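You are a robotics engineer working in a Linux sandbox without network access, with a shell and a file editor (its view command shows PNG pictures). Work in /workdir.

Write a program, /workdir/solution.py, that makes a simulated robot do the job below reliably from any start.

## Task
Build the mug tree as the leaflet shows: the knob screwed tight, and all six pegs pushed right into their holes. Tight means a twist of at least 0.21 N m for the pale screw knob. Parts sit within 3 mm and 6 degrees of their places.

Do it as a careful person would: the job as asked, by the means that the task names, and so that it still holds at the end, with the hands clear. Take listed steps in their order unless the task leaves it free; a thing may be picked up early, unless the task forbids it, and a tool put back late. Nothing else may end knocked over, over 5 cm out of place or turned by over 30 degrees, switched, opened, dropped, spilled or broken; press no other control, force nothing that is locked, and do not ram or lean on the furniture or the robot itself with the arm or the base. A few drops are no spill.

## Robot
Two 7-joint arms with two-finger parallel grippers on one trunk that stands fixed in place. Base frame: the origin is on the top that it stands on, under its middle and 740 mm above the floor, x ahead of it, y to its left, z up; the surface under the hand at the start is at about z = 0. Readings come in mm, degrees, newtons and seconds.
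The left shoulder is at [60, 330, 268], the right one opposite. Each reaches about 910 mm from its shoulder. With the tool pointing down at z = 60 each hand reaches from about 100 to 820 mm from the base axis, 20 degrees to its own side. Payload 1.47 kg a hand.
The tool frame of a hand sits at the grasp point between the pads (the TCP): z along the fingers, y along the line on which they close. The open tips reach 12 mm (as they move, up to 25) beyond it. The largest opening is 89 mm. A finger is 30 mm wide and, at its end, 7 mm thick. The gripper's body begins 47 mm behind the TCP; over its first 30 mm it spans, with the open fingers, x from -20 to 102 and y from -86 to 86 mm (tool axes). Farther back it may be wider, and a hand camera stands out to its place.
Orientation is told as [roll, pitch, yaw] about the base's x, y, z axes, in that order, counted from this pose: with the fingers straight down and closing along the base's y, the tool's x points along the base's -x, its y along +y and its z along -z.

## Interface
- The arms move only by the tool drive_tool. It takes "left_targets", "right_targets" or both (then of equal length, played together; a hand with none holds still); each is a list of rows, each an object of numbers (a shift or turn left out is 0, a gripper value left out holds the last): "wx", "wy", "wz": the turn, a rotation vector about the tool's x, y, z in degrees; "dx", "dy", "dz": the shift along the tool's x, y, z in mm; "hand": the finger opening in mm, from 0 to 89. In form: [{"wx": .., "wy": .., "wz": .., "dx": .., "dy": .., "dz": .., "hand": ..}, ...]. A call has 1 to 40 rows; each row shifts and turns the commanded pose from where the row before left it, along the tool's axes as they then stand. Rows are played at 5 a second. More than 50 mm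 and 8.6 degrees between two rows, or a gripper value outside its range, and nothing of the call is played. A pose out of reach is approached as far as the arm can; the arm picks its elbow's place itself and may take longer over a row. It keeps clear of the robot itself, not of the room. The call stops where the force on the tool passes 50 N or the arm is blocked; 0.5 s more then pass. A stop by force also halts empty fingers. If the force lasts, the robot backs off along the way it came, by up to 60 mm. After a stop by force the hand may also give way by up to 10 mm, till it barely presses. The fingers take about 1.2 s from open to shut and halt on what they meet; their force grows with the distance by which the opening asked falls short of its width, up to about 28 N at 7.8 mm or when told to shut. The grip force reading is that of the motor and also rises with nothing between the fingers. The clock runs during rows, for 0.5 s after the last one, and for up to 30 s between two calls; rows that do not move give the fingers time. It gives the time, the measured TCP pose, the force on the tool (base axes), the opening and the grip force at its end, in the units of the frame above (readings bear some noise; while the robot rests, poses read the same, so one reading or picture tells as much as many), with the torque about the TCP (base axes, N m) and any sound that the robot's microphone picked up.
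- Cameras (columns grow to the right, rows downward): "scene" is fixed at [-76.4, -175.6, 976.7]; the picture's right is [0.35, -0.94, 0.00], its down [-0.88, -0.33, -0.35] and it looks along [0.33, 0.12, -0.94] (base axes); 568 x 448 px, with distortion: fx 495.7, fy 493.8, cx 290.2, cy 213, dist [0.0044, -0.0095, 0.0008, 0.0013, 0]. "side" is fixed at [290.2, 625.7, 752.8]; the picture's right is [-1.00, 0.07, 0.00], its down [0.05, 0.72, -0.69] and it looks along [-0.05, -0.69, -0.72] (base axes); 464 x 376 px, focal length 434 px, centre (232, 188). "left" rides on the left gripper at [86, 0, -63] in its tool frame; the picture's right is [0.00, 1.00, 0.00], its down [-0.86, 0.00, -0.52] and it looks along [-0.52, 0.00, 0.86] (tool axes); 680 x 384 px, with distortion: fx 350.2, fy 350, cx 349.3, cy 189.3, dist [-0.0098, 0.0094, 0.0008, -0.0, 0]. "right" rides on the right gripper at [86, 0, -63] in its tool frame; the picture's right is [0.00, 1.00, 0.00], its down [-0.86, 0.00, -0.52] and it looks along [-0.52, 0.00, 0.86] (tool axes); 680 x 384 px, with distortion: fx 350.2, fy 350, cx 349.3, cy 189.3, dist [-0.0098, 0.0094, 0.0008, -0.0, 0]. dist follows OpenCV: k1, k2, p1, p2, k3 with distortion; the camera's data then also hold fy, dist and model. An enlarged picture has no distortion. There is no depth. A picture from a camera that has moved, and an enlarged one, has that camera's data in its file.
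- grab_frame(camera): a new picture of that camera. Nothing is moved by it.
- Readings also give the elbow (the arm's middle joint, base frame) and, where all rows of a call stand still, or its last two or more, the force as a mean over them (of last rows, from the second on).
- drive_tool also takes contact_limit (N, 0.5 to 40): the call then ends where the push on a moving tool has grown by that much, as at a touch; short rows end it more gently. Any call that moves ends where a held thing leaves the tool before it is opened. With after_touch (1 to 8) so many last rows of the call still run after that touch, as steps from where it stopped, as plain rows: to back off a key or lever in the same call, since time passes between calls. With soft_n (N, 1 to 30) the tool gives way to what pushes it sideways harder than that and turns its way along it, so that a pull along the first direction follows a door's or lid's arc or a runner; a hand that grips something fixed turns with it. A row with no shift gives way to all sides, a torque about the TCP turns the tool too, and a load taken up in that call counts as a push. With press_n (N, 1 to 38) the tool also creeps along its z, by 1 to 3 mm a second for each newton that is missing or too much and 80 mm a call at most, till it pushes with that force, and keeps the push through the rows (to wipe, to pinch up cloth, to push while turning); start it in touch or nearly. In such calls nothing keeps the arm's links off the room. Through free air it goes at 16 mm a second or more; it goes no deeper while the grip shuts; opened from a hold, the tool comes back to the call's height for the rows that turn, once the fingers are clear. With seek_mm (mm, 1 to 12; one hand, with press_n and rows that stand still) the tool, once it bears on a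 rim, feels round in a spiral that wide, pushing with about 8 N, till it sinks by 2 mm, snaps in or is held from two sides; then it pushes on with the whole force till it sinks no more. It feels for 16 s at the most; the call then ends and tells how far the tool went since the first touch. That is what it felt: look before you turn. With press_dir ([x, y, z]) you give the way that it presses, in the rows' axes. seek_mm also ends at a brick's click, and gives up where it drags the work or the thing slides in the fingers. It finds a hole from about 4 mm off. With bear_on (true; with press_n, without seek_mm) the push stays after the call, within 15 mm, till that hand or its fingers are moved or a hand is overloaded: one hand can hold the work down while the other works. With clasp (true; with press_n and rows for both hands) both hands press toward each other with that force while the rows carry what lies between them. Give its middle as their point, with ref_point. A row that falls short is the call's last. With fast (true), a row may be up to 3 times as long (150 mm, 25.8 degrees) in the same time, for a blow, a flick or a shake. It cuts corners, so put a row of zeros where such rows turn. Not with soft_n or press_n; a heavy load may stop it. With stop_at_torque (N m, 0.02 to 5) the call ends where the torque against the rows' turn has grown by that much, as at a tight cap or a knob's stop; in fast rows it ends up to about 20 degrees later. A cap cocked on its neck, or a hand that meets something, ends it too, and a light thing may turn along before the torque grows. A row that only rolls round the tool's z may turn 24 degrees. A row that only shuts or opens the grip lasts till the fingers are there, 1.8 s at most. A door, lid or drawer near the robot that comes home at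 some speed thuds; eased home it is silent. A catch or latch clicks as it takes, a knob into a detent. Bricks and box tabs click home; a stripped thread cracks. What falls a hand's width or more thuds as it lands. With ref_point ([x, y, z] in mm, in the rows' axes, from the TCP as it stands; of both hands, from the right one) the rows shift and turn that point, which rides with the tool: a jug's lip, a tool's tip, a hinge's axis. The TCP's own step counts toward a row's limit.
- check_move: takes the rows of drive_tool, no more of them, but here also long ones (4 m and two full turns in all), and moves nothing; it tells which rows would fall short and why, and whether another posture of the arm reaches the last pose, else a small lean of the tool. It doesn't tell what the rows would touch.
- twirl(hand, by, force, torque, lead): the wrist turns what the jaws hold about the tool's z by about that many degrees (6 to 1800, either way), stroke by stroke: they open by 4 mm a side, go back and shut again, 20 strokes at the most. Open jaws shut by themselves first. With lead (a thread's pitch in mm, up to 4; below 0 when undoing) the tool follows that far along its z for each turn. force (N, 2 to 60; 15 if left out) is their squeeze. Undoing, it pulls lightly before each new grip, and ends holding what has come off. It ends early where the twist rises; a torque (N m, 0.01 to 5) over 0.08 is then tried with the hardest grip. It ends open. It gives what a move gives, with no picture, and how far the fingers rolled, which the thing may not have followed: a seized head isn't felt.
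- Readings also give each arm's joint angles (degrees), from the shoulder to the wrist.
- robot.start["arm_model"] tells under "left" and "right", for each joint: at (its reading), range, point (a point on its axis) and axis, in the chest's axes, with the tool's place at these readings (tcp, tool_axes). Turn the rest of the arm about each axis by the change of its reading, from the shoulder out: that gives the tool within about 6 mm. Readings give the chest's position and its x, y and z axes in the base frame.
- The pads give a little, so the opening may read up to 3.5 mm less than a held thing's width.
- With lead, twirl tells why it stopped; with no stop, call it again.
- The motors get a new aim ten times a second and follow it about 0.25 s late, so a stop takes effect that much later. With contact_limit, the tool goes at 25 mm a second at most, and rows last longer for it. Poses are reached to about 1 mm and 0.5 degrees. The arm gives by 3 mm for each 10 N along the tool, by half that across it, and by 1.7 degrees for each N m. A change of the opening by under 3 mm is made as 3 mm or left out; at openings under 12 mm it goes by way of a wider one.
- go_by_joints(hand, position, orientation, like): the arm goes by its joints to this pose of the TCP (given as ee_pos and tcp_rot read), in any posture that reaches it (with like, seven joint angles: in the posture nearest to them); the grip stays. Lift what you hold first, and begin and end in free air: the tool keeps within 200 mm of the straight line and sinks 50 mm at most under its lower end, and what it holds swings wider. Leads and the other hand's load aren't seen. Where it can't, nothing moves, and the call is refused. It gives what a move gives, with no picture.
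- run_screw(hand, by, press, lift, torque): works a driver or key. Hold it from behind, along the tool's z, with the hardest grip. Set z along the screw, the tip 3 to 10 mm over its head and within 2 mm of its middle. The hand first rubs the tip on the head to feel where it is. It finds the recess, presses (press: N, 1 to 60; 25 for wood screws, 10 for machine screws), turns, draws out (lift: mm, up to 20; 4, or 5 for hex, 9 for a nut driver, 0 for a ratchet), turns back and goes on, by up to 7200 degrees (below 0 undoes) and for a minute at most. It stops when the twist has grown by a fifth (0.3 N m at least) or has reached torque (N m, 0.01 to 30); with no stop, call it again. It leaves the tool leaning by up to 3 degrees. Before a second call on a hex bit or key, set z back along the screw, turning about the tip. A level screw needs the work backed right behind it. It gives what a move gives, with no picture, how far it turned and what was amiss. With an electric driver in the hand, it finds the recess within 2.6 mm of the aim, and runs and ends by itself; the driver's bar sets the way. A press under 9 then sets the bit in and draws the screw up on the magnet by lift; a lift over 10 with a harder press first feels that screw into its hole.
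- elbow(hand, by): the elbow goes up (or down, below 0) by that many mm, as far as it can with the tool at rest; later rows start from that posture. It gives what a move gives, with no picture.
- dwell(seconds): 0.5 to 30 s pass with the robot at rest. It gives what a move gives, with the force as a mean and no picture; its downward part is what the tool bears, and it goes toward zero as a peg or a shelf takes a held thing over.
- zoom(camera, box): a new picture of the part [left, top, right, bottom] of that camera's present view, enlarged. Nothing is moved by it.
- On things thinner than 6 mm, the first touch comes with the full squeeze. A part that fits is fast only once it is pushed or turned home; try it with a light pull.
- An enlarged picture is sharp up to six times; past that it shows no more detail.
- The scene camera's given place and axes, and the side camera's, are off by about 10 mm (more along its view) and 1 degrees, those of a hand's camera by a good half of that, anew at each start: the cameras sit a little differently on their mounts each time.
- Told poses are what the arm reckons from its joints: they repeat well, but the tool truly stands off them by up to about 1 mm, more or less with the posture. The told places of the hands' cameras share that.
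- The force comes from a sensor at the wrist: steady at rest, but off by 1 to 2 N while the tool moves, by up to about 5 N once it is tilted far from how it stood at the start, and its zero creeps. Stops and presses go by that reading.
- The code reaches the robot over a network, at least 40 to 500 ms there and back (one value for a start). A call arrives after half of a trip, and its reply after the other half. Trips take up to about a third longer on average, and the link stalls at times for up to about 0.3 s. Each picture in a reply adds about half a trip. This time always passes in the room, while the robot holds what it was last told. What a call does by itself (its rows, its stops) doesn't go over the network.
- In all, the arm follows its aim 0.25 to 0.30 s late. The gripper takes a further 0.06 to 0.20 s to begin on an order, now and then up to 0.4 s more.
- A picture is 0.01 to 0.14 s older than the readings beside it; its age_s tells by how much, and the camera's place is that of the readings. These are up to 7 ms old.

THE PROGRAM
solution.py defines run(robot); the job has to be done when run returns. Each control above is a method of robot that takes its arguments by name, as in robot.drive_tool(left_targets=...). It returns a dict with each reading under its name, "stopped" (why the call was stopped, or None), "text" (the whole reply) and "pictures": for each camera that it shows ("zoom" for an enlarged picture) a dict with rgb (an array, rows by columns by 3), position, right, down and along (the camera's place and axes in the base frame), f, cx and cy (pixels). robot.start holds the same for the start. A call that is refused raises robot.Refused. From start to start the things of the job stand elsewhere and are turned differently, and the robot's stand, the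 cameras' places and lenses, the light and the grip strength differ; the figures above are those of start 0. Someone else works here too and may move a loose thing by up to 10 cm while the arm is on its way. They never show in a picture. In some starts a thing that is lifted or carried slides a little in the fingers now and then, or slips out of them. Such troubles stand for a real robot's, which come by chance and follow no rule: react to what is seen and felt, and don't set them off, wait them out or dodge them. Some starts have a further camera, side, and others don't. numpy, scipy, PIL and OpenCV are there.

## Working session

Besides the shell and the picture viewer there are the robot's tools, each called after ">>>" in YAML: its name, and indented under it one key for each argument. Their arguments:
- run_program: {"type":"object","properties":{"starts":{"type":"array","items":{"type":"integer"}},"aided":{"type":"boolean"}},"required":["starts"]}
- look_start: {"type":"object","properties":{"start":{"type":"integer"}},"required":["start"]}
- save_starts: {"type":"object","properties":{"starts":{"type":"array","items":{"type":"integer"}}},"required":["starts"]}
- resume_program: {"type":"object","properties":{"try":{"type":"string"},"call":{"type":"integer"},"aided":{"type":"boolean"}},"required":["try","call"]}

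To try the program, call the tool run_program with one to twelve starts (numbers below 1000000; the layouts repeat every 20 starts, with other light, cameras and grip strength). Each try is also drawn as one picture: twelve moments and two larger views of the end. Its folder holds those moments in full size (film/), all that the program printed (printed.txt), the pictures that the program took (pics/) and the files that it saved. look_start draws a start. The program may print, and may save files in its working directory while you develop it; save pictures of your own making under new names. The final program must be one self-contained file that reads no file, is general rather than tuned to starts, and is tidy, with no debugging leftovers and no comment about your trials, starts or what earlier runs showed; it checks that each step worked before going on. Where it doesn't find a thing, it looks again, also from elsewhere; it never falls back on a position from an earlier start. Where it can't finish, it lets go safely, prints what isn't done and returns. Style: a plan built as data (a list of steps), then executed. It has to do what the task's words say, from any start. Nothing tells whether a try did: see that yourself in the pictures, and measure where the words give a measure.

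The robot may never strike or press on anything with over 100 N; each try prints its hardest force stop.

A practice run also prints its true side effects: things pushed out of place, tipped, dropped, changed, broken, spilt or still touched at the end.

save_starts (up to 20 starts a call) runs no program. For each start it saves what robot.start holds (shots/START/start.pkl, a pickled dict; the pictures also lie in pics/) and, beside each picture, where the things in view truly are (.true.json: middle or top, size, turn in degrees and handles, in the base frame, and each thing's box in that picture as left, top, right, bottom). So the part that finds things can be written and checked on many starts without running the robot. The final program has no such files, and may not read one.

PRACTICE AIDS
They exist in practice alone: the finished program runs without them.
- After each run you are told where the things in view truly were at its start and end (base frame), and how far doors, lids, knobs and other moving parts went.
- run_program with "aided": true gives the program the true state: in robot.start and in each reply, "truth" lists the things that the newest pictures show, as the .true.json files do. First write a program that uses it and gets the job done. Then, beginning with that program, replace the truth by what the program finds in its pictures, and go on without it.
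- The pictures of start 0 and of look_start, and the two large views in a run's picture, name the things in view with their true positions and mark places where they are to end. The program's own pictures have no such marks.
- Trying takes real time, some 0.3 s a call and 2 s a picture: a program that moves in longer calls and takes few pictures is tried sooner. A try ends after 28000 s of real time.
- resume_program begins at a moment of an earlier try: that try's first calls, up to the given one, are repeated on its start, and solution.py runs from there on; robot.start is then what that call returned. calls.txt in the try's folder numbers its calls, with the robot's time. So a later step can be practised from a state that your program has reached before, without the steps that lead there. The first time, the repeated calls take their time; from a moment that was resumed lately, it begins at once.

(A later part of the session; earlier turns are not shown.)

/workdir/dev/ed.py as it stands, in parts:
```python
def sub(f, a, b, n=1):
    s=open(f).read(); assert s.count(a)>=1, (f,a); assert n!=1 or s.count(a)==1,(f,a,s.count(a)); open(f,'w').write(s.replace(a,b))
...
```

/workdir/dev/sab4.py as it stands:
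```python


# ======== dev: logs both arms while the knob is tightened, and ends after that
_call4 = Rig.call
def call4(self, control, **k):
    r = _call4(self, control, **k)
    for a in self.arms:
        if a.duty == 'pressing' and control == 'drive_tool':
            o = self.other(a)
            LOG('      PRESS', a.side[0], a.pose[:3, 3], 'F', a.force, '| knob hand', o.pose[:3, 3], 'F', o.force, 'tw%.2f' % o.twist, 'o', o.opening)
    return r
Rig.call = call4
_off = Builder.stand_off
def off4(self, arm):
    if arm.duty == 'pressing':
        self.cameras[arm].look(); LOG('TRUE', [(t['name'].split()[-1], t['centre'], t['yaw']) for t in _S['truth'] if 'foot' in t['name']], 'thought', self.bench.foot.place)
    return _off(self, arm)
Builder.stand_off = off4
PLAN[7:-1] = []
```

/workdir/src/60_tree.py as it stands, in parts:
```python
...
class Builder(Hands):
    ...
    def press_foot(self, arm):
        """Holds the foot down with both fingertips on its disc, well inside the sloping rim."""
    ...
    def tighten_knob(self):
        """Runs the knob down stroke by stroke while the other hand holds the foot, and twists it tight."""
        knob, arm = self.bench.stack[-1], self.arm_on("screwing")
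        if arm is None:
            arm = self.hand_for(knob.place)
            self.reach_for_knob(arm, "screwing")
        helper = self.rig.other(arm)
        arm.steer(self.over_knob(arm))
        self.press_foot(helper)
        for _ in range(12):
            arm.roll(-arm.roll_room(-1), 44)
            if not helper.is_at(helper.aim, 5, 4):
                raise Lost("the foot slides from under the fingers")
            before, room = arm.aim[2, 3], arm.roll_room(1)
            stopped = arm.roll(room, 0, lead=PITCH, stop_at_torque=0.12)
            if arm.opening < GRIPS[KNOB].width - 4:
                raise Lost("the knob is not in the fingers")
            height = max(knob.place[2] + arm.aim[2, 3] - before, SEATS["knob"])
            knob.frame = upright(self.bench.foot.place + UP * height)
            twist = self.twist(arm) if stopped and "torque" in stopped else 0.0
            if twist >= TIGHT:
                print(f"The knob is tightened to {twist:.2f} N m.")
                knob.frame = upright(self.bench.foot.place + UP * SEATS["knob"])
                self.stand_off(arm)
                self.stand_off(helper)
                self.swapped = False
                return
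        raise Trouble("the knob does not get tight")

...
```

```bash
cd /workdir && grep -n "LEAFLET_" src/00_head.py src/2*.py | head; dev/build.sh dev/spy.py dev/sab4.py
```

```text
src/25_find.py:7:LEAFLET_WIDTH, LEAFLET_HEIGHT, LEAFLET_RUN, LEAFLET_DEPTH = 420.0, 265.0, 134.0, 193.0
src/25_find.py:8:LEAFLET_FACE = np.array([(run, side * LEAFLET_WIDTH / 2, z) for side in (-1, 1)
src/25_find.py:9:                         for run, z in ((0, 0), (LEAFLET_RUN, LEAFLET_HEIGHT))])
src/25_find.py:163:    slope = unit([LEAFLET_RUN, 0, LEAFLET_HEIGHT])
src/25_find.py:164:    half = np.array([LEAFLET_WIDTH, np.hypot(LEAFLET_RUN, LEAFLET_HEIGHT)]) / 2
```

>>> run_program:
  starts: [208,211,207,114]
  aided: true

```text
start 208: the program ran to its end; ended at 430 s after 233 calls; force stops 0; side effects: none; picture: runs/029_start208/film.png
truly, at the start (base frame, mm): mug tree foot middle [383.0, 56.0, 141.0], turned -93.0 degrees; pale peg hub middle [291.0, 261.0, 25.0], turned -71.0 degrees; dark mug peg middle [337.0, -131.0, 56.0], turned 54.0 degrees; dark mug peg middle [309.0, -170.0, 56.0], turned 54.0 degrees; dark mug peg middle [281.0, -209.0, 56.0], turned 54.0 degrees; pale peg hub middle [187.0, -24.0, 25.0], turned -44.0 degrees; dark mug peg middle [376.0, -159.0, 56.0], turned 54.0 degrees; dark mug peg middle [348.0, -198.0, 56.0], turned 54.0 degrees; dark mug peg middle [320.0, -237.0, 56.0], turned 54.0 degrees; long red spacer middle [448.0, 186.0, 26.0], turned -88.0 degrees; short red collar middle [367.0, 332.0, 10.0], turned 8.0 degrees; pale screw knob middle [458.0, -79.0, 16.0], turned 177.0 degrees; peg block middle [329.0, -184.0, 14.0], turned -126.0 degrees
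truly, at the end (base frame, mm): mug tree foot middle [386.0, 53.0, 141.0], turned -97.0 degrees; pale peg hub middle [387.0, 53.0, 123.0], turned -147.0 degrees; dark mug peg middle [337.0, -131.0, 56.0], turned 54.0 degrees; dark mug peg middle [309.0, -170.0, 56.0], turned 54.0 degrees; dark mug peg middle [281.0, -209.0, 56.0], turned 54.0 degrees; pale peg hub middle [387.0, 53.0, 225.0], turned -87.0 degrees; dark mug peg middle [376.0, -159.0, 56.0], turned 54.0 degrees; dark mug peg middle [348.0, -198.0, 56.0], turned 54.0 degrees; dark mug peg middle [320.0, -237.0, 56.0], turned 54.0 degrees; long red spacer middle [387.0, 53.0, 174.0], turned -91.0 degrees; short red collar middle [387.0, 53.0, 260.0], turned 4.0 degrees; pale screw knob middle [386.0, 53.0, 294.0], turned -140.0 degrees; mug tree leaflet middle [629.0, 404.0, 133.0], turned -86.0 degrees
The knob is tightened to 0.35 N m.
The mug tree is built.
[32, 82, 126, 167, 214, 308, 422, 430] real 1468 cpu 43

start 211: the program ran to its end; ended at 515 s after 268 calls; force stops 0; side effects: none; picture: runs/029_start211/film.png
truly, at the start (base frame, mm): mug tree foot middle [194.0, 76.0, 141.0], turned -174.0 degrees; pale peg hub middle [262.0, 265.0, 25.0], turned -18.0 degrees; dark mug peg middle [235.0, -165.0, 56.0], turned 61.0 degrees; dark mug peg middle [211.0, -207.0, 56.0], turned 61.0 degrees; dark mug peg middle [188.0, -249.0, 56.0], turned 61.0 degrees; pale peg hub middle [288.0, 379.0, 25.0], turned -55.0 degrees; dark mug peg middle [277.0, -188.0, 56.0], turned 61.0 degrees; dark mug peg middle [253.0, -230.0, 56.0], turned 61.0 degrees; dark mug peg middle [230.0, -272.0, 56.0], turned 61.0 degrees; long red spacer middle [420.0, -75.0, 26.0],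 turned -100.0 degrees; short red collar middle [-28.0, 241.0, 10.0], turned -173.0 degrees; pale screw knob middle [259.0, -96.0, 24.0], turned 60.0 degrees; mug tree leaflet middle [498.0, 240.0, 133.0], turned -87.0 degrees; peg block middle [232.0, -219.0, 14.0], turned -119.0 degrees; round mallet middle [545.0, -490.0, 120.0], turned 90.0 degrees
truly, at the end (base frame, mm): mug tree foot middle [194.0, 74.0, 141.0], turned -175.0 degrees; pale peg hub middle [194.0, 73.0, 123.0], turned -62.0 degrees; dark mug peg middle [235.0, -165.0, 56.0], turned 61.0 degrees; dark mug peg middle [211.0, -207.0, 56.0], turned 61.0 degrees; dark mug peg middle [188.0, -249.0, 56.0], turned 61.0 degrees; pale peg hub middle [194.0, 73.0, 225.0], turned -2.0 degrees; dark mug peg middle [277.0, -188.0, 56.0], turned 61.0 degrees; dark mug peg middle [253.0, -230.0, 56.0], turned 61.0 degrees; dark mug peg middle [230.0, -272.0, 56.0], turned 61.0 degrees; long red spacer middle [194.0, 73.0, 174.0], turned 140.0 degrees; short red collar middle [194.0, 73.0, 260.0], turned -79.0 degrees; pale screw knob middle [194.0, 74.0, 294.0], turned 125.0 degrees; round mallet middle [545.0, -490.0, 120.0], turned 90.0 degrees; mug tree leaflet middle [498.0, 240.0, 133.0], turned -87.0 degrees
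The knob is tightened to 0.38 N m.
The mug tree is built.
[35, 105, 156, 220, 344, 401, 507, 515] real 1656 cpu 49

start 207: the program ran to its end; ended at 451 s after 218 calls; force stops 0; side effects: none; picture: runs/029_start207/film.png
truly, at the start (base frame, mm): mug tree foot middle [335.0, 282.0, 141.0], turned -89.0 degrees; pale peg hub middle [237.0, 510.0, 25.0], turned 17.0 degrees; dark mug peg middle [272.0, 111.0, 56.0], turned 59.0 degrees; dark mug peg middle [247.0, 70.0, 56.0], turned 59.0 degrees; dark mug peg middle [221.0, 29.0, 56.0], turned 59.0 degrees; pale peg hub middle [176.0, 325.0, 25.0], turned -7.0 degrees; dark mug peg middle [313.0, 86.0, 56.0], turned 59.0 degrees; dark mug peg middle [287.0, 45.0, 56.0], turned 59.0 degrees; dark mug peg middle [262.0, 4.0, 56.0], turned 59.0 degrees; long red spacer middle [451.0, 220.0, 26.0], turned -126.0 degrees; short red collar middle [331.0, 473.0, 10.0], turned 45.0 degrees; pale screw knob middle [423.0, 158.0, 24.0], turned 103.0 degrees; round mallet middle [595.0, -240.0, 120.0], turned 90.0 degrees; mug tree leaflet middle [599.0, 540.0, 133.0], turned -85.0 degrees
truly, at the end (base frame, mm): mug tree foot middle [340.0, 284.0, 141.0], turned -96.0 degrees; pale peg hub middle [340.0, 284.0, 123.0], turned 55.0 degrees; dark mug peg middle [272.0, 111.0, 56.0], turned 59.0 degrees; dark mug peg middle [247.0, 70.0, 56.0], turned 59.0 degrees; dark mug peg middle [221.0, 29.0, 56.0], turned 59.0 degrees; pale peg hub middle [340.0, 284.0, 225.0], turned -6.0 degrees; dark mug peg middle [313.0, 86.0, 56.0], turned 59.0 degrees; dark mug peg middle [287.0, 45.0, 56.0], turned 59.0 degrees; dark mug peg middle [262.0, 4.0, 56.0], turned 59.0 degrees; long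 red spacer middle [340.0, 284.0, 174.0], turned -92.0 degrees; short red collar middle [340.0, 284.0, 260.0], turned 0.0 degrees; pale screw knob middle [340.0, 284.0, 294.0], turned 64.0 degrees
The knob is tightened to 0.44 N m.
The mug tree is built.
[38, 107, 160, 225, 274, 340, 441, 451] real 1492 cpu 36

start 114: the program ran to its end; ended at 518 s after 251 calls; force stops 0; side effects: none; picture: runs/029_start114/film.png
truly, at the start (base frame, mm): mug tree foot middle [162.0, 155.0, 141.0], turned -22.0 degrees; pale peg hub middle [490.0, 260.0, 25.0], turned -59.0 degrees; dark mug peg middle [189.0, -42.0, 56.0], turned 49.0 degrees; dark mug peg middle [157.0, -78.0, 56.0], turned 49.0 degrees; dark mug peg middle [126.0, -114.0, 56.0], turned 49.0 degrees; pale peg hub middle [276.0, 430.0, 25.0], turned -98.0 degrees; dark mug peg middle [225.0, -73.0, 56.0], turned 49.0 degrees; dark mug peg middle [194.0, -109.0, 56.0], turned 49.0 degrees; dark mug peg middle [162.0, -146.0, 56.0], turned 49.0 degrees; long red spacer middle [382.0, 29.0, 26.0], turned -58.0 degrees; short red collar middle [342.0, -32.0, 10.0], turned -23.0 degrees; pale screw knob middle [340.0, -133.0, 16.0], turned -4.0 degrees; peg block middle [176.0, -94.0, 14.0], turned -131.0 degrees; mug tree leaflet middle [686.0, 100.0, 133.0], turned -138.0 degrees
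truly, at the end (base frame, mm): mug tree foot middle [163.0, 159.0, 141.0], turned -27.0 degrees; pale peg hub middle [163.0, 159.0, 123.0], turned 57.0 degrees; dark mug peg middle [189.0, -42.0, 56.0], turned 49.0 degrees; dark mug peg middle [157.0, -78.0, 56.0], turned 49.0 degrees; dark mug peg middle [126.0, -114.0, 56.0], turned 49.0 degrees; pale peg hub middle [163.0, 159.0, 225.0], turned -124.0 degrees; dark mug peg middle [225.0, -73.0, 56.0], turned 49.0 degrees; dark mug peg middle [194.0, -109.0, 56.0], turned 49.0 degrees; dark mug peg middle [162.0, -146.0, 56.0], turned 49.0 degrees; long red spacer middle [163.0, 159.0, 174.0], turned -102.0 degrees; short red collar middle [163.0, 159.0, 260.0], turned 11.0 degrees; pale screw knob middle [163.0, 159.0, 294.0], turned -140.0 degrees; round mallet middle [109.0, -520.0, 120.0], turned 45.0 degrees
The knob is tightened to 0.43 N m.
The mug tree is built.
[32, 86, 135, 196, 262, 415, 510, 518] real 1666 cpu 67
```

```bash
cd /workdir; for r in 208 211 207 114; do echo "== $r"; grep -n "!!!!!" runs/029_start$r/log.txt | cut -c1-200; grep -B1 -A1 "bear_down" runs/029_start$r/log.txt | cut -c1-200; grep "PRESS" runs/029_start$r/log.txt | awk 'NR==2||NR==3||NR%6==0' | cut -c1-140; grep TRUE runs/029_start$r/log.txt; done
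```

```text
== 208
 319.7 r steer>move>call4 n5 {'contact_limit': 4} p[ 415.9    6.1   49. ] F[-1.3 -0.2 -0.4] tw-0.02 o40.0 J[   4   27   26  123   47   45   50] STOP stopped in row 5 (right hand): the force on the too
 321.4 r press_foot>bear_down>call4 n2 {'press_n': 20.0, 'press_dir': [0.68, 0.0, 0.74], 'bear_on': True} p[ 416.8    6.5   49.3] F[-6.1 -4.5 22.8] tw-0.12 o36.0 J[   4   28   26  122   47   46   50] 
 321.4       PRESS r [ 416.8    6.5   49.3] F [-6.1 -4.5 22.8] | knob hand [ 387.4   52.2  313.6] F [-0.3  0.1  0.2] tw0.00 o 55.3
 325.9       PRESS r [ 417.8    8.    48.7] F [-3.2 -1.2 18.8] | knob hand [ 387.    52.3  313.6] F [-0.2 -0.2  0.3] tw-0.01 o 44.5
 326.6       PRESS r [ 417.6    7.8   48.7] F [-3.6 -0.9 18. ] | knob hand [ 387.8   52.7  313.8] F [-0.2 -0.3  0. ] tw0.00 o 34.7
 339.4       PRESS r [ 417.7    7.6   49.2] F [-3.6 -2.7 22.3] | knob hand [ 387.5   52.4  312.5] F [-0.2 -0.1  0.1] tw-0.01 o 43.6
 356.5       PRESS r [ 418.1    8.5   48. ] F [-2.4 -0.6 19.5] | knob hand [ 387.3   53.1  310.6] F [-0.2  0.1  0. ] tw-0.01 o 43.6
 378.4       PRESS r [ 418.8    8.5   48.4] F [-1.4  2.5 16.3] | knob hand [ 386.6   52.6  308.3] F [ 0.   0.1  0.1] tw-0.00 o 43.6
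 401.6       PRESS r [ 418.6    7.8   48.4] F [-2.2 -0.9 20.6] | knob hand [ 386.8   52.1  306. ] F [ 0.   0.2  0.2] tw-0.00 o 43.9
 411.6       PRESS r [ 418.6    7.8   48.4] F [-2.3 -1.  20.5] | knob hand [ 387.    52.8  306. ] F [ 0.1  0.3  0.1] tw0.05 o 30.4
 420.2       PRESS r [ 414.5    5.6   55.7] F [-1.3  0.2 -0.4] | knob hand [ 387.5   52.7  375.4] F [ 0.  -0.2  0. ] tw-0.00 o 54.7
 418.9 TRUE [('foot', [386.0, 53.0, 140.0], -97.0)] thought [ 387.5   52.9    0. ]
== 211
179: 225.4 !!!!! NoWay the left arm finds no way
181: 225.4 !!!!! NoWay the left arm finds no way
184: 225.4 !!!!! NoWay the left arm finds no way
188: 225.4 !!!!! NoWay the left arm finds no way
 414.9 l steer>move>call4 n5 {'contact_limit': 4} p[ 232.   111.6   49.1] F[ 0.1 -1.2  4. ] tw0.03 o40.5 J[ -2   0  28 157  53  54  26] STOP stopped in row 5 (left hand): the force on the tool changed
 416.8 l press_foot>bear_down>call4 n2 {'press_n': 20.0, 'press_dir': [0.68, -0.01, 0.73], 'bear_on': True} p[ 232.5  110.9   48.5] F[-1.5 -3.  17.5] tw0.10 o42.9 J[ -2   1  27 157  52  54  26]  
 416.8       PRESS l [ 232.5  110.9   48.5] F [-1.5 -3.  17.5] | knob hand [ 192.6   73.3  315.1] F [ 0.1  0.  -0.1] tw0.01 o 54.3
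 417.7       PRESS l [ 232.9  111.7   49.2] F [-1.7 -2.6 20.9] | knob hand [ 192.6   73.2  315.1] F [-0.3  0.2  0.1] tw0.00 o 44.7
 419.6       PRESS l [ 232.6  111.5   48.7] F [-2.4 -3.  19.6] | knob hand [ 193.    73.1  315.2] F [ 0.5 -0.1 -0.1] tw0.01 o 31.2
 434.3       PRESS l [ 232.6  111.6   48.7] F [-2.3 -2.9 19.6] | knob hand [ 192.3   73.5  313.6] F [ 0.1  0.1  0.1] tw-0.00 o 44.1
 464.0       PRESS l [ 232.6  111.6   48.7] F [-2.4 -2.7 19.3] | knob hand [ 192.7   73.2  309.2] F [ 0.  -0.1  0. ] tw-0.00 o 44.1
 485.3       PRESS l [ 232.7  111.7   48.7] F [-2.1 -2.8 19.2] | knob hand [ 193.5   73.4  306.5] F [ 0.2  0.2  0.1] tw0.37 o 30.3
 495.7       PRESS l [ 232.7  111.7   48.7] F [-2.2 -2.9 19.4] | knob hand [ 193.6   73.4  306.2] F [ 0.1 -0.4  0.3] tw0.38 o 30.9
 500.7 TRUE [('foot', [194.0, 74.0, 140.0], -175.0)] thought [ 193.5   74.4    0. ]
== 207
108: 164.2 !!!!! NoWay the left arm finds no way
 354.9 r steer>move>call4 n5 {'contact_limit': 4} p[ 372.6  227.3   44. ] F[ 0.5 -1.   0.6] tw-0.01 o40.0 J[   4   64   51  100   46   34 -128] STOP stopped in row 5 (right hand): the force on the too
 356.8 r press_foot>bear_down>call4 n2 {'press_n': 20.0, 'press_dir': [-0.93, -0.0, 0.37], 'bear_on': True} p[ 374.2  229.4   43.6] F[ 1.7 -3.1 16.6] tw-0.16 o40.4 J[   4   65   51   98   45   35 -128
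 356.8       PRESS r [ 374.2  229.4   43.6] F [ 1.7 -3.1 16.6] | knob hand [ 340.2  282.9  313.4] F [-0.3 -0.5  0.1] tw-0.01 o 54.9
 361.8       PRESS r [ 374.1  229.3   43.5] F [ 1.7 -4.4 20.4] | knob hand [ 340.   282.8  313.3] F [-0.3 -0.5  0.1] tw-0.01 o 43.9
 367.7       PRESS r [ 374.1  229.3   43.5] F [ 1.5 -4.8 20.5] | knob hand [ 339.9  282.8  312.7] F [-0.9 -0.4  2.8] tw0.00 o 30.4
 383.4       PRESS r [ 373.9  229.4   43.5] F [ 1.5 -4.4 20.3] | knob hand [ 339.7  282.7  310. ] F [ 0.1 -0.5  0.3] tw-0.01 o 43.9
 418.7       PRESS r [ 373.6  230.7   43.7] F [ 1.4 -2.1 19.1] | knob hand [ 340.5  282.9  305.9] F [-0.6 -0.8 -0.2] tw-0.01 o 43.9
 431.1       PRESS r [ 373.6  230.6   43.7] F [ 1.2 -1.8 20.6] | knob hand [ 339.8  283.5  306.2] F [-0.8  2.2  0.3] tw0.43 o 30.4
 434.4 TRUE [('foot', [340.0, 284.0, 140.0], -96.0)] thought [ 340.   282.7    0. ]
== 114
 428.2 r steer>move>call4 n5 {'contact_limit': 4} p[ 199.   118.7   48.9] F[ 0.4 -0.5  1.2] tw-0.04 o39.7 J[  25   22   36  134   62   33   48] STOP stopped in row 5 (right hand): the force on the too
 430.0 r press_foot>bear_down>call4 n2 {'press_n': 20.0, 'press_dir': [0.68, 0.0, 0.73], 'bear_on': True} p[ 199.8  120.4   48.4] F[-0.8 -1.9 19.1] tw-0.25 o41.5 J[  25   22   36  134   62   33   48] 
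 430.0       PRESS r [ 199.8  120.4   48.4] F [-0.8 -1.9 19.1] | knob hand [ 161.4  157.1  315.4] F [ 0.   0.5 -0.6] tw0.01 o 54.9
 434.7       PRESS r [ 200.5  120.5   49. ] F [-0.3 -2.9 21.1] | knob hand [ 161.3  156.7  315.1] F [-0.3  0.3 -0.4] tw0.02 o 44.0
 440.0       PRESS r [ 199.7  121.2   49. ] F [-1.4 -0.4 19.7] | knob hand [ 161.1  157.   314.2] F [-2.9  2.8 -0.1] tw0.04 o 30.4
 454.9       PRESS r [ 199.4  121.5   49. ] F [-1.8  0.  19.7] | knob hand [ 161.4  157.2  312.3] F [ 0.   0.5 -0.3] tw0.02 o 44.0
 487.7       PRESS r [ 199.2  121.8   48.9] F [-1.7  0.6 19.1] | knob hand [ 161.   156.7  307.5] F [-0.2  0.5 -0.3] tw0.01 o 44.0
 500.2       PRESS r [ 200.   121.3   48.8] F [-1.2 -1.  19.9] | knob hand [ 162.2  158.2  307.5] F [ 4.8  4.3 -0.1] tw0.44 o 30.7
 503.8 TRUE [('foot', [163.0, 159.0, 140.0], -27.0)] thought [ 160.8  155.9    0. ]
```

```bash
cd /workdir && for r in 208 211 207 114; do echo "== $r"; grep "tighten_knob>roll\|twist>roll" runs/029_start$r/log.txt | sed -E 's/J\[[^]]*\]//; s/tighten_knob>//; s/>call4//' | cut -c1-190; done | head -130
```

```text
== 208
 325.9 l roll n15  p[ 387.    52.3  313.6] F[-0.2 -0.2  0.3] tw-0.01 o44.5   
 326.6 l roll n15 {'stop_at_torque': 0.12} p[ 387.8   52.7  313.8] F[-0.2 -0.3  0. ] tw0.00 o34.7  STOP stopped in row 1 (right hand): the held thing left the tool; the commanded pose is now
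 328.0 l roll n1  p[ 387.7   52.7  314. ] F[-0.2 -0.3  0.1] tw-0.01 o43.9   
 334.5 l roll n15 {'stop_at_torque': 0.12} p[ 387.5   52.7  312.9] F[ 0.2  0.1  2.5] tw-0.02 o31.1   
 339.4 l roll n15  p[ 387.5   52.4  312.5] F[-0.2 -0.1  0.1] tw-0.01 o43.6   
 344.7 l roll n15 {'stop_at_torque': 0.12} p[ 387.3   52.8  311.1] F[ 0.  -0.1  0.1] tw-0.03 o30.4   
 346.2 l roll n15  p[ 387.3   52.9  310.6] F[-0.4  0.1  0.1] tw0.01 o43.9  STOP stopped in row 3 (right hand): the held thing left the tool; the commanded pose is now the 
 348.8 l roll n3 {'stop_at_torque': 0.12} p[ 387.    52.9  310.7] F[ 0.5  0.1  0.2] tw-0.04 o30.1   
 353.9 l roll n15  p[ 387.7   53.3  310.3] F[-0.1  0.1 -0.1] tw-0.01 o43.9   
 355.7 l roll n15 {'stop_at_torque': 0.12} p[ 387.3   53.1  310.5] F[ 0.2 -0.2  0.1] tw-0.01 o30.8  STOP stopped in row 1 (right hand): the held thing left the tool; the commanded pose is no
 356.5 l roll n1  p[ 387.3   53.1  310.6] F[-0.2  0.1  0. ] tw-0.01 o43.6  STOP stopped in row 1 (right hand): the held thing left the tool; the commanded pose is now the 
 363.1 l roll n15 {'stop_at_torque': 0.12} p[ 387.3   52.9  309.4] F[ 0.4  0.2  0.1] tw-0.01 o30.8   
 364.5 l roll n15  p[ 387.2   52.9  309.5] F[ 0.1  0.1  0.1] tw-0.01 o43.6  STOP stopped in row 1 (right hand): the held thing left the tool; the commanded pose is now the 
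 366.3 l roll n1 {'stop_at_torque': 0.12} p[ 387.1   52.9  309.6] F[ 0.2  0.4  0.3] tw-0.00 o30.8   
 371.2 l roll n15  p[ 387.    52.6  309.8] F[ 0.   0.1  0.1] tw-0.00 o43.6   
 376.5 l roll n15 {'stop_at_torque': 0.12} p[ 387.3   52.9  308.9] F[-0.1  0.4  3. ] tw0.02 o31.1   
 378.4 l roll n15  p[ 386.6   52.6  308.3] F[ 0.   0.1  0.1] tw-0.00 o43.6  STOP stopped in row 5 (right hand): the held thing left the tool; the commanded pose is now the 
 381.1 l roll n4 {'stop_at_torque': 0.12} p[ 386.8   52.9  308.4] F[ 0.6  0.4  0.2] tw-0.02 o31.1   
 385.7 l roll n15  p[ 386.8   52.7  308.1] F[-0.2  0.1  0. ] tw-0.00 o43.6   
 390.9 l roll n15 {'stop_at_torque': 0.12} p[ 387.1   52.9  307.1] F[ 1.   0.5  0.1] tw-0.03 o30.8   
 395.0 l roll n15  p[ 386.5   52.6  307. ] F[ 0.  0.  0.] tw-0.00 o43.6   
 399.5 l roll n15 {'stop_at_torque': 0.12} p[ 387.3   51.7  305.7] F[ 2.5 -1.3  0.1] tw-0.23 o30.4  STOP stopped in row 12 (left hand): the torque grew by the amount asked; the commanded pos
 401.6 l twist>roll n5  p[ 386.8   52.1  306. ] F[ 0.   0.2  0.2] tw-0.00 o43.9   
 403.9 l twist>roll n4  p[ 386.9   52.7  306.1] F[ 0.5 -0.5  0.1] tw0.30 o30.4   
 405.5 l twist>roll n4  p[ 386.9   52.7  306.1] F[ 0.3 -0.4  0.1] tw0.35 o30.4   
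 407.0 l twist>roll n4  p[ 387.2   52.6  306.1] F[-0.3  2.6  0.2] tw0.28 o30.8   
 408.6 l twist>roll n4  p[ 386.9   52.8  306.1] F[ 0.   0.6 -0.1] tw0.19 o31.1   
 410.1 l twist>roll n4  p[ 387.3   52.6  306. ] F[ 0.4  0.2  0.1] tw0.14 o30.8   
 411.6 l twist>roll n4  p[ 387.    52.8  306. ] F[ 0.1  0.3  0.1] tw0.05 o30.4   
 413.1 l twist>roll n4  p[ 387.1   52.7  306.1] F[ 0.4  0.1  0.2] tw0.28 o30.4   
 414.7 l twist>roll n4  p[ 387.    52.9  306. ] F[ 0.1  0.2  0.1] tw0.29 o30.8   
 416.2 l twist>roll n4  p[ 387.4   52.5  306. ] F[-0.3  0.4  0.2] tw0.14 o31.1   
== 211
 417.7 r roll n16  p[ 192.6   73.2  315.1] F[-0.3  0.2  0.1] tw0.00 o44.7  STOP stopped in row 1 (left hand): the held thing left the tool; the commanded pose is now the  
 419.6 r roll n2 {'stop_at_torque': 0.12} p[ 193.    73.1  315.2] F[ 0.5 -0.1 -0.1] tw0.01 o31.2   
 424.2 r roll n16  p[ 192.6   73.4  315.3] F[-0.4  0.1 -0.1] tw0.01 o43.5   
 429.8 r roll n16 {'stop_at_torque': 0.12} p[ 193.2   73.1  313.7] F[ 1.2  0.5  0.3] tw0.01 o30.9   
 434.3 r roll n16  p[ 192.3   73.5  313.6] F[ 0.1  0.1  0.1] tw-0.00 o44.1   
 439.9 r roll n16 {'stop_at_torque': 0.12} p[ 192.9   73.   312.2] F[ 1.8 -0.1  0.5] tw-0.02 o30.3   
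 444.5 r roll n16  p[ 192.1   73.2  312. ] F[ 0.   0.1  0.3] tw0.00 o44.1   
 449.2 r roll n16 {'stop_at_torque': 0.12} p[ 193.1   73.   310.6] F[ 1.  -3.3  1.2] tw0.04 o30.3   
 453.8 r roll n16  p[ 193.2   73.3  310.7] F[ 0.6  0.1  0.2] tw0.01 o44.1   
 459.4 r roll n16 {'stop_at_torque': 0.12} p[ 193.2   72.8  309.3] F[ 1.3 -3.3  1.4] tw0.01 o30.3   
 464.0 r roll n16  p[ 192.7   73.2  309.2] F[ 0.  -0.1  0. ] tw-0.00 o44.1   
 469.6 r roll n16 {'stop_at_torque': 0.12} p[ 193.1   72.8  307.5] F[ 1.3  0.3  0.8] tw-0.01 o30.0   
 474.1 r roll n16  p[ 192.3   73.   308. ] F[ 0.3  0.4  0.5] tw0.01 o44.1   
 478.9 r roll n16 {'stop_at_torque': 0.12} p[ 193.4   73.3  306.4] F[-0.4  0.6  0.8] tw-0.18 o30.0  STOP stopped in row 14 (right hand): the torque grew by the amount asked; the commanded po
 481.2 r twist>roll n5  p[ 193.6   73.3  306.5] F[ 0.   0.3  0.2] tw-0.00 o44.1   
 483.5 r twist>roll n4  p[ 193.5   73.3  306.5] F[-0.2  0.2  0.4] tw0.35 o30.3   
 485.3 r twist>roll n4  p[ 193.5   73.4  306.5] F[ 0.2  0.2  0.1] tw0.37 o30.3   
 487.0 r twist>roll n4  p[ 193.6   73.4  306.5] F[ 0.5 -1.1  0.4] tw0.34 o30.9   
 488.7 r twist>roll n4  p[ 193.7   73.6  306.4] F[ 0.3  0.3  0.1] tw0.30 o31.2   
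 490.4 r twist>roll n4  p[ 193.7   73.5  306.3] F[ 0.5 -0.4  0.1] tw0.18 o31.2   
 492.2 r twist>roll n4  p[ 193.7   73.5  306.3] F[ 0.2 -0.1  0.2] tw0.10 o30.9   
 494.0 r twist>roll n4  p[ 193.6   73.4  306.3] F[ 0.1  0.1  0.1] tw0.20 o30.0   
 495.7 r twist>roll n4  p[ 193.6   73.4  306.2] F[ 0.1 -0.4  0.3] tw0.38 o30.9   
 497.4 r twist>roll n4  p[ 193.5   73.4  306.1] F[ 0.  -0.4  0.2] tw0.32 o31.2   
== 207
 361.8 l roll n17  p[ 340.   282.8  313.3] F[-0.3 -0.5  0.1] tw-0.01 o43.9   
 367.7 l roll n17 {'stop_at_torque': 0.12} p[ 339.9  282.8  312.7] F[-0.9 -0.4  2.8] tw0.00 o30.4   
 372.5 l roll n17  p[ 339.9  283.1  311.4] F[-0.2 -0.4  0.2] tw-0.01 o43.9   
 378.6 l roll n17 {'stop_at_torque': 0.12} p[ 339.6  282.9  310.4] F[ 0.  -0.6  0.1] tw0.02 o30.0   
 383.4 l roll n17  p[ 339.7  282.7  310. ] F[ 0.1 -0.5  0.3] tw-0.01 o43.9   
 389.7 l roll n17 {'stop_at_torque': 0.12} p[ 339.6  282.8  308.9] F[-1.1 -0.5  0.4] tw0.01 o30.0   
 394.5 l roll n17  p[ 340.3  282.9  308.7] F[-0.3 -0.5  0.2] tw-0.01 o43.9   
 400.7 l roll n17 {'stop_at_torque': 0.12} p[ 340.5  283.7  307.7] F[-2.   3.2  3.9] tw0.02 o30.0   
 406.4 l roll n17  p[ 340.6  282.9  307.2] F[-0.6 -0.9  0.1] tw-0.01 o43.9   
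 413.0 l roll n17 {'stop_at_torque': 0.12} p[ 340.7  283.2  306.2] F[-3.   2.7  4. ] tw0.00 o30.0   
 418.7 l roll n17  p[ 340.5  282.9  305.9] F[-0.6 -0.8 -0.2] tw-0.01 o43.9   
 421.2 l roll n17 {'stop_at_torque': 0.12} p[ 340.2  283.   305.9] F[ 0.5 -1.3  0.8] tw-0.13 o30.0  STOP stopped in row 5 (left hand): the torque grew by the amount asked; the commanded pose
 423.5 l twist>roll n4  p[ 340.5  283.   305.9] F[-0.8 -0.6  0.3] tw-0.01 o43.9   
 425.7 l twist>roll n4  p[ 340.2  283.5  306.2] F[ 0.2 -0.5 -0.1] tw0.19 o30.0   
 427.5 l twist>roll n4  p[ 340.   283.5  306.2] F[-0.4 -0.4 -0.1] tw0.30 o30.0   
 429.3 l twist>roll n4  p[ 340.   283.5  306.2] F[-0.4 -1.3  0.1] tw0.35 o30.4   
 431.1 l twist>roll n4  p[ 339.8  283.5  306.2] F[-0.8  2.2  0.3] tw0.43 o30.4   
== 114
 434.7 l roll n17  p[ 161.3  156.7  315.1] F[-0.3  0.3 -0.4] tw0.02 o44.0   
 440.0 l roll n17 {'stop_at_torque': 0.12} p[ 161.1  157.   314.2] F[-2.9  2.8 -0.1] tw0.04 o30.4   
 444.7 l roll n17  p[ 161.2  156.9  313.6] F[-0.1  0.2 -0.5] tw0.03 o44.0   
 449.6 l roll n17 {'stop_at_torque': 0.12} p[ 161.3  156.7  312.6] F[-0.5  4.7  1.5] tw0.04 o30.4   
 454.9 l roll n17  p[ 161.4  157.2  312.3] F[ 0.   0.5 -0.3] tw0.02 o44.0   
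 460.0 l roll n17 {'stop_at_torque': 0.12} p[ 162.1  156.8  311. ] F[ 2.   5.4  1.7] tw0.04 o30.1   
 465.1 l roll n17  p[ 161.3  157.3  311. ] F[ 0.   0.6 -0.4] tw0.02 o44.0   
 470.8 l roll n17 {'stop_at_torque': 0.12} p[ 161.7  157.3  309.7] F[-0.3  5.   3.9] tw0.04 o30.1   
 475.9 l roll n17  p[ 161.8  157.   309. ] F[-0.1  0.1 -0.4] tw0.01 o44.0   
 482.6 l roll n17 {'stop_at_torque': 0.12} p[ 162.   156.9  307.7] F[ 2.2  5.4  2.1] tw0.04 o30.1   
 487.7 l roll n17  p[ 161.   156.7  307.5] F[-0.2  0.5 -0.3] tw0.01 o44.0   
 490.6 l roll n17 {'stop_at_torque': 0.12} p[ 161.   157.8  307.3] F[-1.1  1.5 -0.2] tw-0.13 o30.1  STOP stopped in row 6 (left hand): the torque grew by the amount asked; the commanded pose
 493.0 l twist>roll n5  p[ 160.9  157.3  307.1] F[-0.2  0.1 -0.2] tw0.01 o44.0   
 495.2 l twist>roll n4  p[ 161.8  158.2  307.6] F[ 4.6  4.4  0.2] tw0.24 o30.1   
 496.9 l twist>roll n4  p[ 161.8  158.5  307.6] F[ 2.4  2.9  0. ] tw0.33 o30.4   
 498.6 l twist>roll n4  p[ 161.8  158.3  307.6] F[ 4.1  4.1  0.5] tw0.34 o30.4   
 500.2 l twist>roll n4  p[ 162.2  158.2  307.5] F[ 4.8  4.3 -0.1] tw0.44 o30.7   
```

```bash
cd /workdir && python3 - <<'EOF'
import sys
sys.path.insert(0,'dev')
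from ed import *
sub('src/60_tree.py','''        self.press_foot(helper)
        for _ in range(12):''','''        self.press_foot(helper)
        for _ in range(20):''')
EOF
cat src/00_head.py src/25_find.py
```

```text
"""Builds the mug tree: hub, spacer, hub, collar and knob on the rod, then six pegs.

Lengths are in mm, angles in degrees, poses are 4 x 4 matrices in the base frame.
"""
import contextlib
import copy
import itertools
from dataclasses import dataclass, field, replace
from functools import cached_property

import cv2
import numpy as np
from scipy.spatial.transform import Rotation


class Trouble(Exception):
    """A step did not go as planned."""


class Lost(Trouble):
    """Something is not where it was thought to be."""


class Slipped(Lost):
    """A part has left the fingers."""


class Misjudged(Trouble):
    """Seen from near, a thing is turned otherwise than was planned for."""


class Misheld(Trouble):
    """A part has shifted in the fingers past telling how."""


class NoWay(Trouble):
    """An arm cannot get to where it is needed."""


# ---------------------------------------------------------------- geometry

UP = np.array([0.0, 0.0, 1.0])
FINGERS_DOWN = np.diag([-1.0, 1.0, -1.0])


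def norm(v):
    return np.linalg.norm(v, axis=-1)


def unit(v):
    v = np.asarray(v, float)
    return v / (norm(v)[..., None] + 1e-12)


def wrap(angle, period=360.0):
    return (angle + period / 2) % period - period / 2


def bearing(v):
    return np.degrees(np.arctan2(v[..., 1], v[..., 0]))


def heading(angle, rise=0.0):
    """The unit vector with this bearing and this rise over the horizontal."""
    a, r = np.radians(angle), np.radians(rise)
    return np.stack([np.cos(a) * np.cos(r), np.sin(a) * np.cos(r), np.sin(r) + 0 * a], -1)


def angle_between(a, b):
    return np.degrees(np.arccos(np.clip(np.sum(unit(a) * unit(b), -1), -1, 1)))


def rotation(vector):
    """Matrices of rotation vectors."""
    vector = np.asarray(vector, float)
    matrices = Rotation.from_rotvec(vector.reshape(-1, 3), degrees=True).as_matrix()
    return matrices.reshape(vector.shape[:-1] + (3, 3))


def rotation_vector(R):
    return Rotation.from_matrix(R.reshape(-1, 3, 3)).as_rotvec(degrees=True).reshape(R.shape[:-2] + (3,))


def attitude(yaw, lean=0.0):
    """Fingers down, leaning with the camera's side low (lean > 0), then turned by yaw."""
    return rotation(UP * yaw) @ rotation([0.0, -lean, 0.0]) @ FINGERS_DOWN


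def pose(position, R=np.eye(3)):
    T = np.eye(4)
    T[:3, :3], T[:3, 3] = R, position
    return T


def pose_with(point, at, R):
    """The pose of orientation R that has the tool's `point` at `at`."""
    return pose(np.asarray(at, float) - R @ np.asarray(point, float), R)


def apply(T, points):
    return np.asarray(points, float) @ T[:3, :3].T + T[:3, 3]


def shifted(T, shift):
    return pose(T[:3, 3] + shift, T[:3, :3])


def backed(T, distance):
    return shifted(T, -distance * T[:3, 2])


def turned(R, centre):
    """The motion that rotates by R about a point."""
    return pose(centre - R @ centre, R)


def upright(position, yaw=0.0):
    return pose(position, rotation(UP * yaw))


def inverse(T):
    return np.linalg.inv(T)


# ---------------------------------------------------------------- finding things

WORK_AREA = ((-90.0, -620.0), (720.0, 600.0))
BLOCK_TOP, SOCKET_FLOOR, SOCKET_PITCH = 28.0, 8.0, 48.0
LEAFLET_WIDTH, LEAFLET_HEIGHT, LEAFLET_RUN, LEAFLET_DEPTH = 420.0, 265.0, 134.0, 193.0
LEAFLET_FACE = np.array([(run, side * LEAFLET_WIDTH / 2, z) for side in (-1, 1)
                         for run, z in ((0, 0), (LEAFLET_RUN, LEAFLET_HEIGHT))])


def grid(low, high, step):
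    return np.array(list(itertools.product(*[np.arange(a, b + 1e-6, step) for a, b in zip(low, high)], [0.0])))


def table_tones(views):
    """The usual tones of the table in front of the robot, if these views of one camera show enough of it."""
    places = grid((120, -340), (460, 400), 10)
    tones = np.concatenate([view.sample(view.tones, view.project(places))[view.shows(places)] for view in views])
    return np.median(tones, 0) if len(tones) > 100 else None


def likeness(view, shape, R, places, floor=0.0):
    """How well a picture shows the shape, turned by R, at each place (0 to 1), and how much of it is in sight.

    What is less than `floor` up the shape's axis is taken as hidden.
    """
    profile = shape.profile[shape.profile[:, 1] >= floor]
    middle = places + R @ shape.middle
    sight = unit(middle - view.eye)
    side = unit(np.cross(sight, R[:, 2]))
    ways = heading(np.arange(0, 360, 22.5))
    ways = ways[:, :1] * side[:, None] + ways[:, 1:2] * np.cross(sight, side)[:, None]
    local = ways @ R
    r, z = np.moveaxis(profile[np.argmax(np.stack([norm(local[..., :2]), local[..., 2]], -1) @ profile.T, -1)], -1, 0)
    rim = (r[..., None] * unit(local * [1, 1, 0]) + z[..., None] * UP) @ R.T + places[:, None]
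    heights = np.tile(np.linspace(profile[0, 1], shape.height, 6)[1:-1], 2)
    flanks = side[:, None] * np.repeat([1, -1], 4)[:, None]
    spine = places[:, None] + heights[:, None] * R[:, 2]
    rim = np.concatenate([rim, spine + flanks * np.interp(heights, *profile.T[::-1])[:, None]], 1)
    core = np.concatenate([0.5 * (rim[:, :16] + middle[:, None]), spine], 1)
    step = np.concatenate([ways, flanks], 1) * max(3.0, shape.radius / 14)
    inner, outer, core = view.project(rim - step), view.project(rim + step), view.project(core)
    weight = np.ones(rim.shape[:2])
    weight[:, 16:] = np.clip(shape.height * norm(np.cross(sight, R[:, 2])) / shape.radius / 2 - 0.7, 0, 2)[:, None]
    shown = view.sample(view.clear, inner) * view.sample(view.clear, outer) * weight
    own = view.colours[shape.colour]
    score = view.sample(own, inner) * (0.4 + 0.6 * view.sample(own, core)) * (1 - view.sample(own, outer))
    return (score * shown).sum(1) / (shown.sum(1) + 1e-6), shown.sum(1) / weight.sum(1)


def standing(shape):
    """The frame of the shape as it stands over the origin; pegs stand in the sockets of their block."""
    return pose(UP * SOCKET_FLOOR * (shape is PEG))


def lying(shape, yaw):
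    """The frame of the shape as it lies with its middle over the origin and its x up."""
    R = np.c_[UP, heading(yaw - 90), heading(yaw)]
    return pose_with(shape.middle, UP * (7.8 if shape is PEG else shape.radius), R)


def restings(thing):
    """The thing in all the ways in which it might rest at its place."""
    shape = thing.shape
    frames = [standing(shape)] + [lying(shape, yaw) for yaw in range(0, 360, 15)]
    frames += [turned(rotation([180, 0, 0]), shape.middle)] if shape is HUB else []
    return [Thing(shape, shifted(frame, thing.middle * [1, 1, 0])) for frame in frames]


def evidence(views, shape, frame, places):
    """How well all the pictures agree that the shape rests like this at each place."""
    floor = BLOCK_TOP - SOCKET_FLOOR if shape is PEG and frame[2, 2] > 0.9 else 0.0
    scores, shown = np.array([likeness(view, shape, frame[:3, :3], places + frame[:3, 3], floor)
                              for view in views]).transpose(1, 0, 2)
    weights = np.clip(2 * shown - 0.6, 0, 1)
    return (scores * weights).sum(0) / (weights.sum(0) + 0.25)


def conviction(view, thing, agreement):
    """How sure a view makes it that the thing is there: by how its edges agree and by its colour. Sure is over 1."""
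    shown = view.silhouette(thing.shape, thing.frame) * view.clear
    return agreement + min(np.sum(shown * view.colours[thing.shape.colour]) / (shown.sum() + 50), 0.5)


def on_table(views, places, radius):
    """The share of bare wood in a ring round each place."""
    ring = places[:, None] + heading(np.arange(0, 360, 45.0)) * radius
    shown = np.array([view.shows(ring) for view in views])
    wood = np.array([view.sample(view.colours["table"], view.project(ring)) for view in views])
    return (wood * shown).sum((0, 2)) / (shown.sum((0, 2)) + 1e-6)


def candidates(views, shape, frames, places, most):
    """The places and ways of resting at which the shape shows best, as pairs of score and thing."""
    middles = places + apply(frames[0], shape.middle)
    hits = sum(view.sample(view.colours[shape.colour] * view.clear, view.project(middles)) for view in views)
    places = places[hits > 0.4 * np.maximum(sum(view.shows(middles) for view in views), 1)]
    if not len(places):
        return []
    scores = np.array([evidence(views, shape, frame, places) for frame in frames])
    best, found = scores.max(0) * np.minimum(2.5 * on_table(views, places, shape.radius + 25), 1), []
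    while len(found) < most and best.max() > 0.2:
        k = np.argmax(best)
        found.append((best[k], Thing(shape, shifted(frames[np.argmax(scores[:, k])], places[k]))))
        best[norm(places - places[k]) < max(1.5 * shape.radius, 22)] = 0
    return found


def settle(views, thing, reach=4.0, hiding=()):
    """The thing where its edges show it to rest, and how well they agree."""
    spread = (reach, reach, 0, 0, 0, 0) if thing.upright else (reach, reach, 0, 0, 0, 8)
    found = fit(views, [thing], spread, hiding=[*hiding, *socket(thing)], reach=reach, holes=False)
    return thing.moved(found.motion), found.agreement


def socket(thing):
    """The wood that hides the lower end of a peg that stands in its block."""
    stands = thing.shape is PEG and thing.upright
    return [Thing(Turned("block", "pale", [(12, 0), (12, BLOCK_TOP - SOCKET_FLOOR)]), thing.frame)] if stands else []


def find_parts(views, wanted, places, may_lie):
    """As many of each shape as are wanted and can be seen, each blot of colour taken for one thing only."""
    rated = []
    for shape, count in wanted.items():
        ways = [[standing(shape)]]
        if shape in may_lie:
            ways.append([lying(shape, yaw) for yaw in range(0, 360, 10 if shape is PEG else 20)])
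        for frames in ways:
            for score, thing in candidates(views, shape, frames, places, count + 3):
                thing, agreement = settle(views, thing)
                rated.append((0.6 * score + 0.4 * agreement, thing))
    in_block = [thing for _, thing in rated if socket(thing)]
    for k, (score, thing) in enumerate(rated):
        if thing in in_block:
            neighbours = sum(abs(norm(thing.place - other.place) - SOCKET_PITCH) < 4 for other in in_block)
            rated[k] = score + 0.1 * min(neighbours, 2), thing
    found = []
    for score, thing in sorted(rated, key=lambda pair: -pair[0]):
        alone = all(norm((thing.middle - other.middle)[:2]) > thing.shape.radius + other.shape.radius for other in found)
        if score > 0.42 and alone and sum(other.shape is thing.shape for other in found) < wanted[thing.shape]:
            found.append(thing)
    return found


def find_foot(views):
    rated = []
    for score, disc in candidates(views, DISC, [np.eye(4)], grid(*WORK_AREA, 7), 3):
        foot, agreement = settle(views, Thing(FOOT, disc.frame), 7.0)
        rated.append((score + agreement, foot))
    score, foot = max(rated, key=lambda pair: pair[0], default=(0, None))
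    return foot if score > 0.7 else None


def find_mallet(views, places):
    rated = candidates(views, MALLET_HEAD, [np.eye(4)], places, 1)
    return [Thing(MALLET, head.frame) for score, head in rated if score > 0.35]


def find_leaflet(views):
    """The frame of the leaflet's stand: at the middle of its front edge, x pointing away from the reader."""
    slope = unit([LEAFLET_RUN, 0, LEAFLET_HEIGHT])
    half = np.array([LEAFLET_WIDTH, np.hypot(LEAFLET_RUN, LEAFLET_HEIGHT)]) / 2
    border = np.array([point for s in np.linspace(-0.85, 0.85, 5) for end in (-1, 1) for point in ((s, end), (end, s))])
    papers = [cv2.morphologyEx(view.colours["paper"], cv2.MORPH_CLOSE, np.ones((9, 9))) for view in views]
    trials = [(yaw, grid((300, -200), (850, 750), 25)) for yaw in range(-75, 76, 7)]
    for margin in (25.0, 9.0):
        rated = []
        for yaw, places in trials:
            flat = [border * half + np.where(np.abs(border) == 1, border, 0) * way * margin for way in (-1, 1)]
            inner, outer = ((points[:, :1] * [0, 1, 0] + (points[:, 1:] + half[1]) * slope) @ rotation(UP * yaw).T
                            + places[:, None] for points in flat)
            votes = 0
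            for view, paper in zip(views, papers):
                a, b = view.project(inner), view.project(outer)
                votes += (view.sample(view.clear, a) * view.sample(view.clear, b)
                          * (view.sample(paper, a) * (1 - view.sample(paper, b)) - 0.3)).sum(1)
            rated.append((votes.max(), yaw, places[np.argmax(votes)]))
        votes, yaw, place = max(rated, key=lambda item: item[0])
        trials = [(yaw + turn, grid(place[:2] - 35, place[:2] + 35, 5)) for turn in range(-10, 11, 2)]
    return pose(place, rotation(UP * yaw)) if votes > 4 else None


def find_wall(views):
    """The brick wall behind the table, as the level unit vector toward it and its distance; or None."""
    points, votes = [], []
    for view in views:
        pixels = grid((4, 4), view.size - 5, 5)[:, :2]
        floor = view.on_plane(pixels)
        vote = np.minimum(view.sample(cv2.blur(view.colours["red"], (17, 17)), pixels), 0.7) - 0.35
        points.append(floor)
        votes.append(vote * view.sample(view.clear, pixels) * (norm(floor - view.eye) < 3000))
    points, votes = np.concatenate(points), np.concatenate(votes)
    rated = []
    for way in heading(np.arange(-90, 91, 2.0)):
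        beyond = np.cumsum(np.histogram(np.minimum(points @ way, 1499), 240, (300, 1500), weights=votes)[0][::-1])[::-1]
        rated.append((beyond.max(), way, 300 + 5.0 * np.argmax(beyond)))
    votes, way, distance = max(rated, key=lambda item: item[0])
    return (way, distance) if votes > 12 else None


def hole_yaw(views, hub, doubt=60.0):
    """The hub turned so that its holes lie on the dark spots that the pictures show, and how dark those are."""
    turns = np.arange(-60, 60, 1.5)
    angles = (turns[:, None] + HOLE_BEARINGS).ravel()
    around = heading(np.arange(0, 360, 45.0))
    inner, outer = (apply(hub.frame, [hole_rim(angle, around * scale) for angle in angles]) for scale in (0.5, 1.6))
    votes = 0
    for view in views:
        bright = np.ascontiguousarray(view.tones[..., 2])
        a, b = view.project(inner), view.project(outer)
        facing = np.sum(unit(view.eye - inner.mean(1)) * (heading(angles) @ hub.frame[:3, :3].T), 1)
        darker = np.clip(view.sample(bright, b) - view.sample(bright, a), -0.5, 0.7) * view.sample(view.clear, b)
        votes += ((np.median(darker, 1) + darker.mean(1)) / 2 * np.clip(5 * facing - 0.5, 0, 1)).reshape(-1, 3).sum(1)
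    smooth = sum(np.roll(votes, k) for k in range(-3, 4))
    best = np.argmax(np.where(np.abs(turns) <= doubt, smooth, -np.inf))
    return Thing(HUB, hub.frame @ upright(0, turns[best])), votes[best]


def measure_holes(view, hub, doubt=60.0, hiding=()):
    """The hub, whose place is known, turned exactly as the rims of its holes show; None if no hole shows."""
    hub, darkness = hole_yaw([view], hub, doubt)
    if darkness < 0.18:
        return None
    trials = [Thing(HUB, hub.frame @ upright(0, turn)) for turn in (-4, 0, 4)]
    fits = [(fit([view], [trial], (0.5, 0.5, 0.5, 0, 0, 2), trial.frame, hiding, 1.5), trial) for trial in trials]
    found, trial = max(fits, key=lambda pair: pair[0].agreement)
    return trial.moved(found.motion)
```

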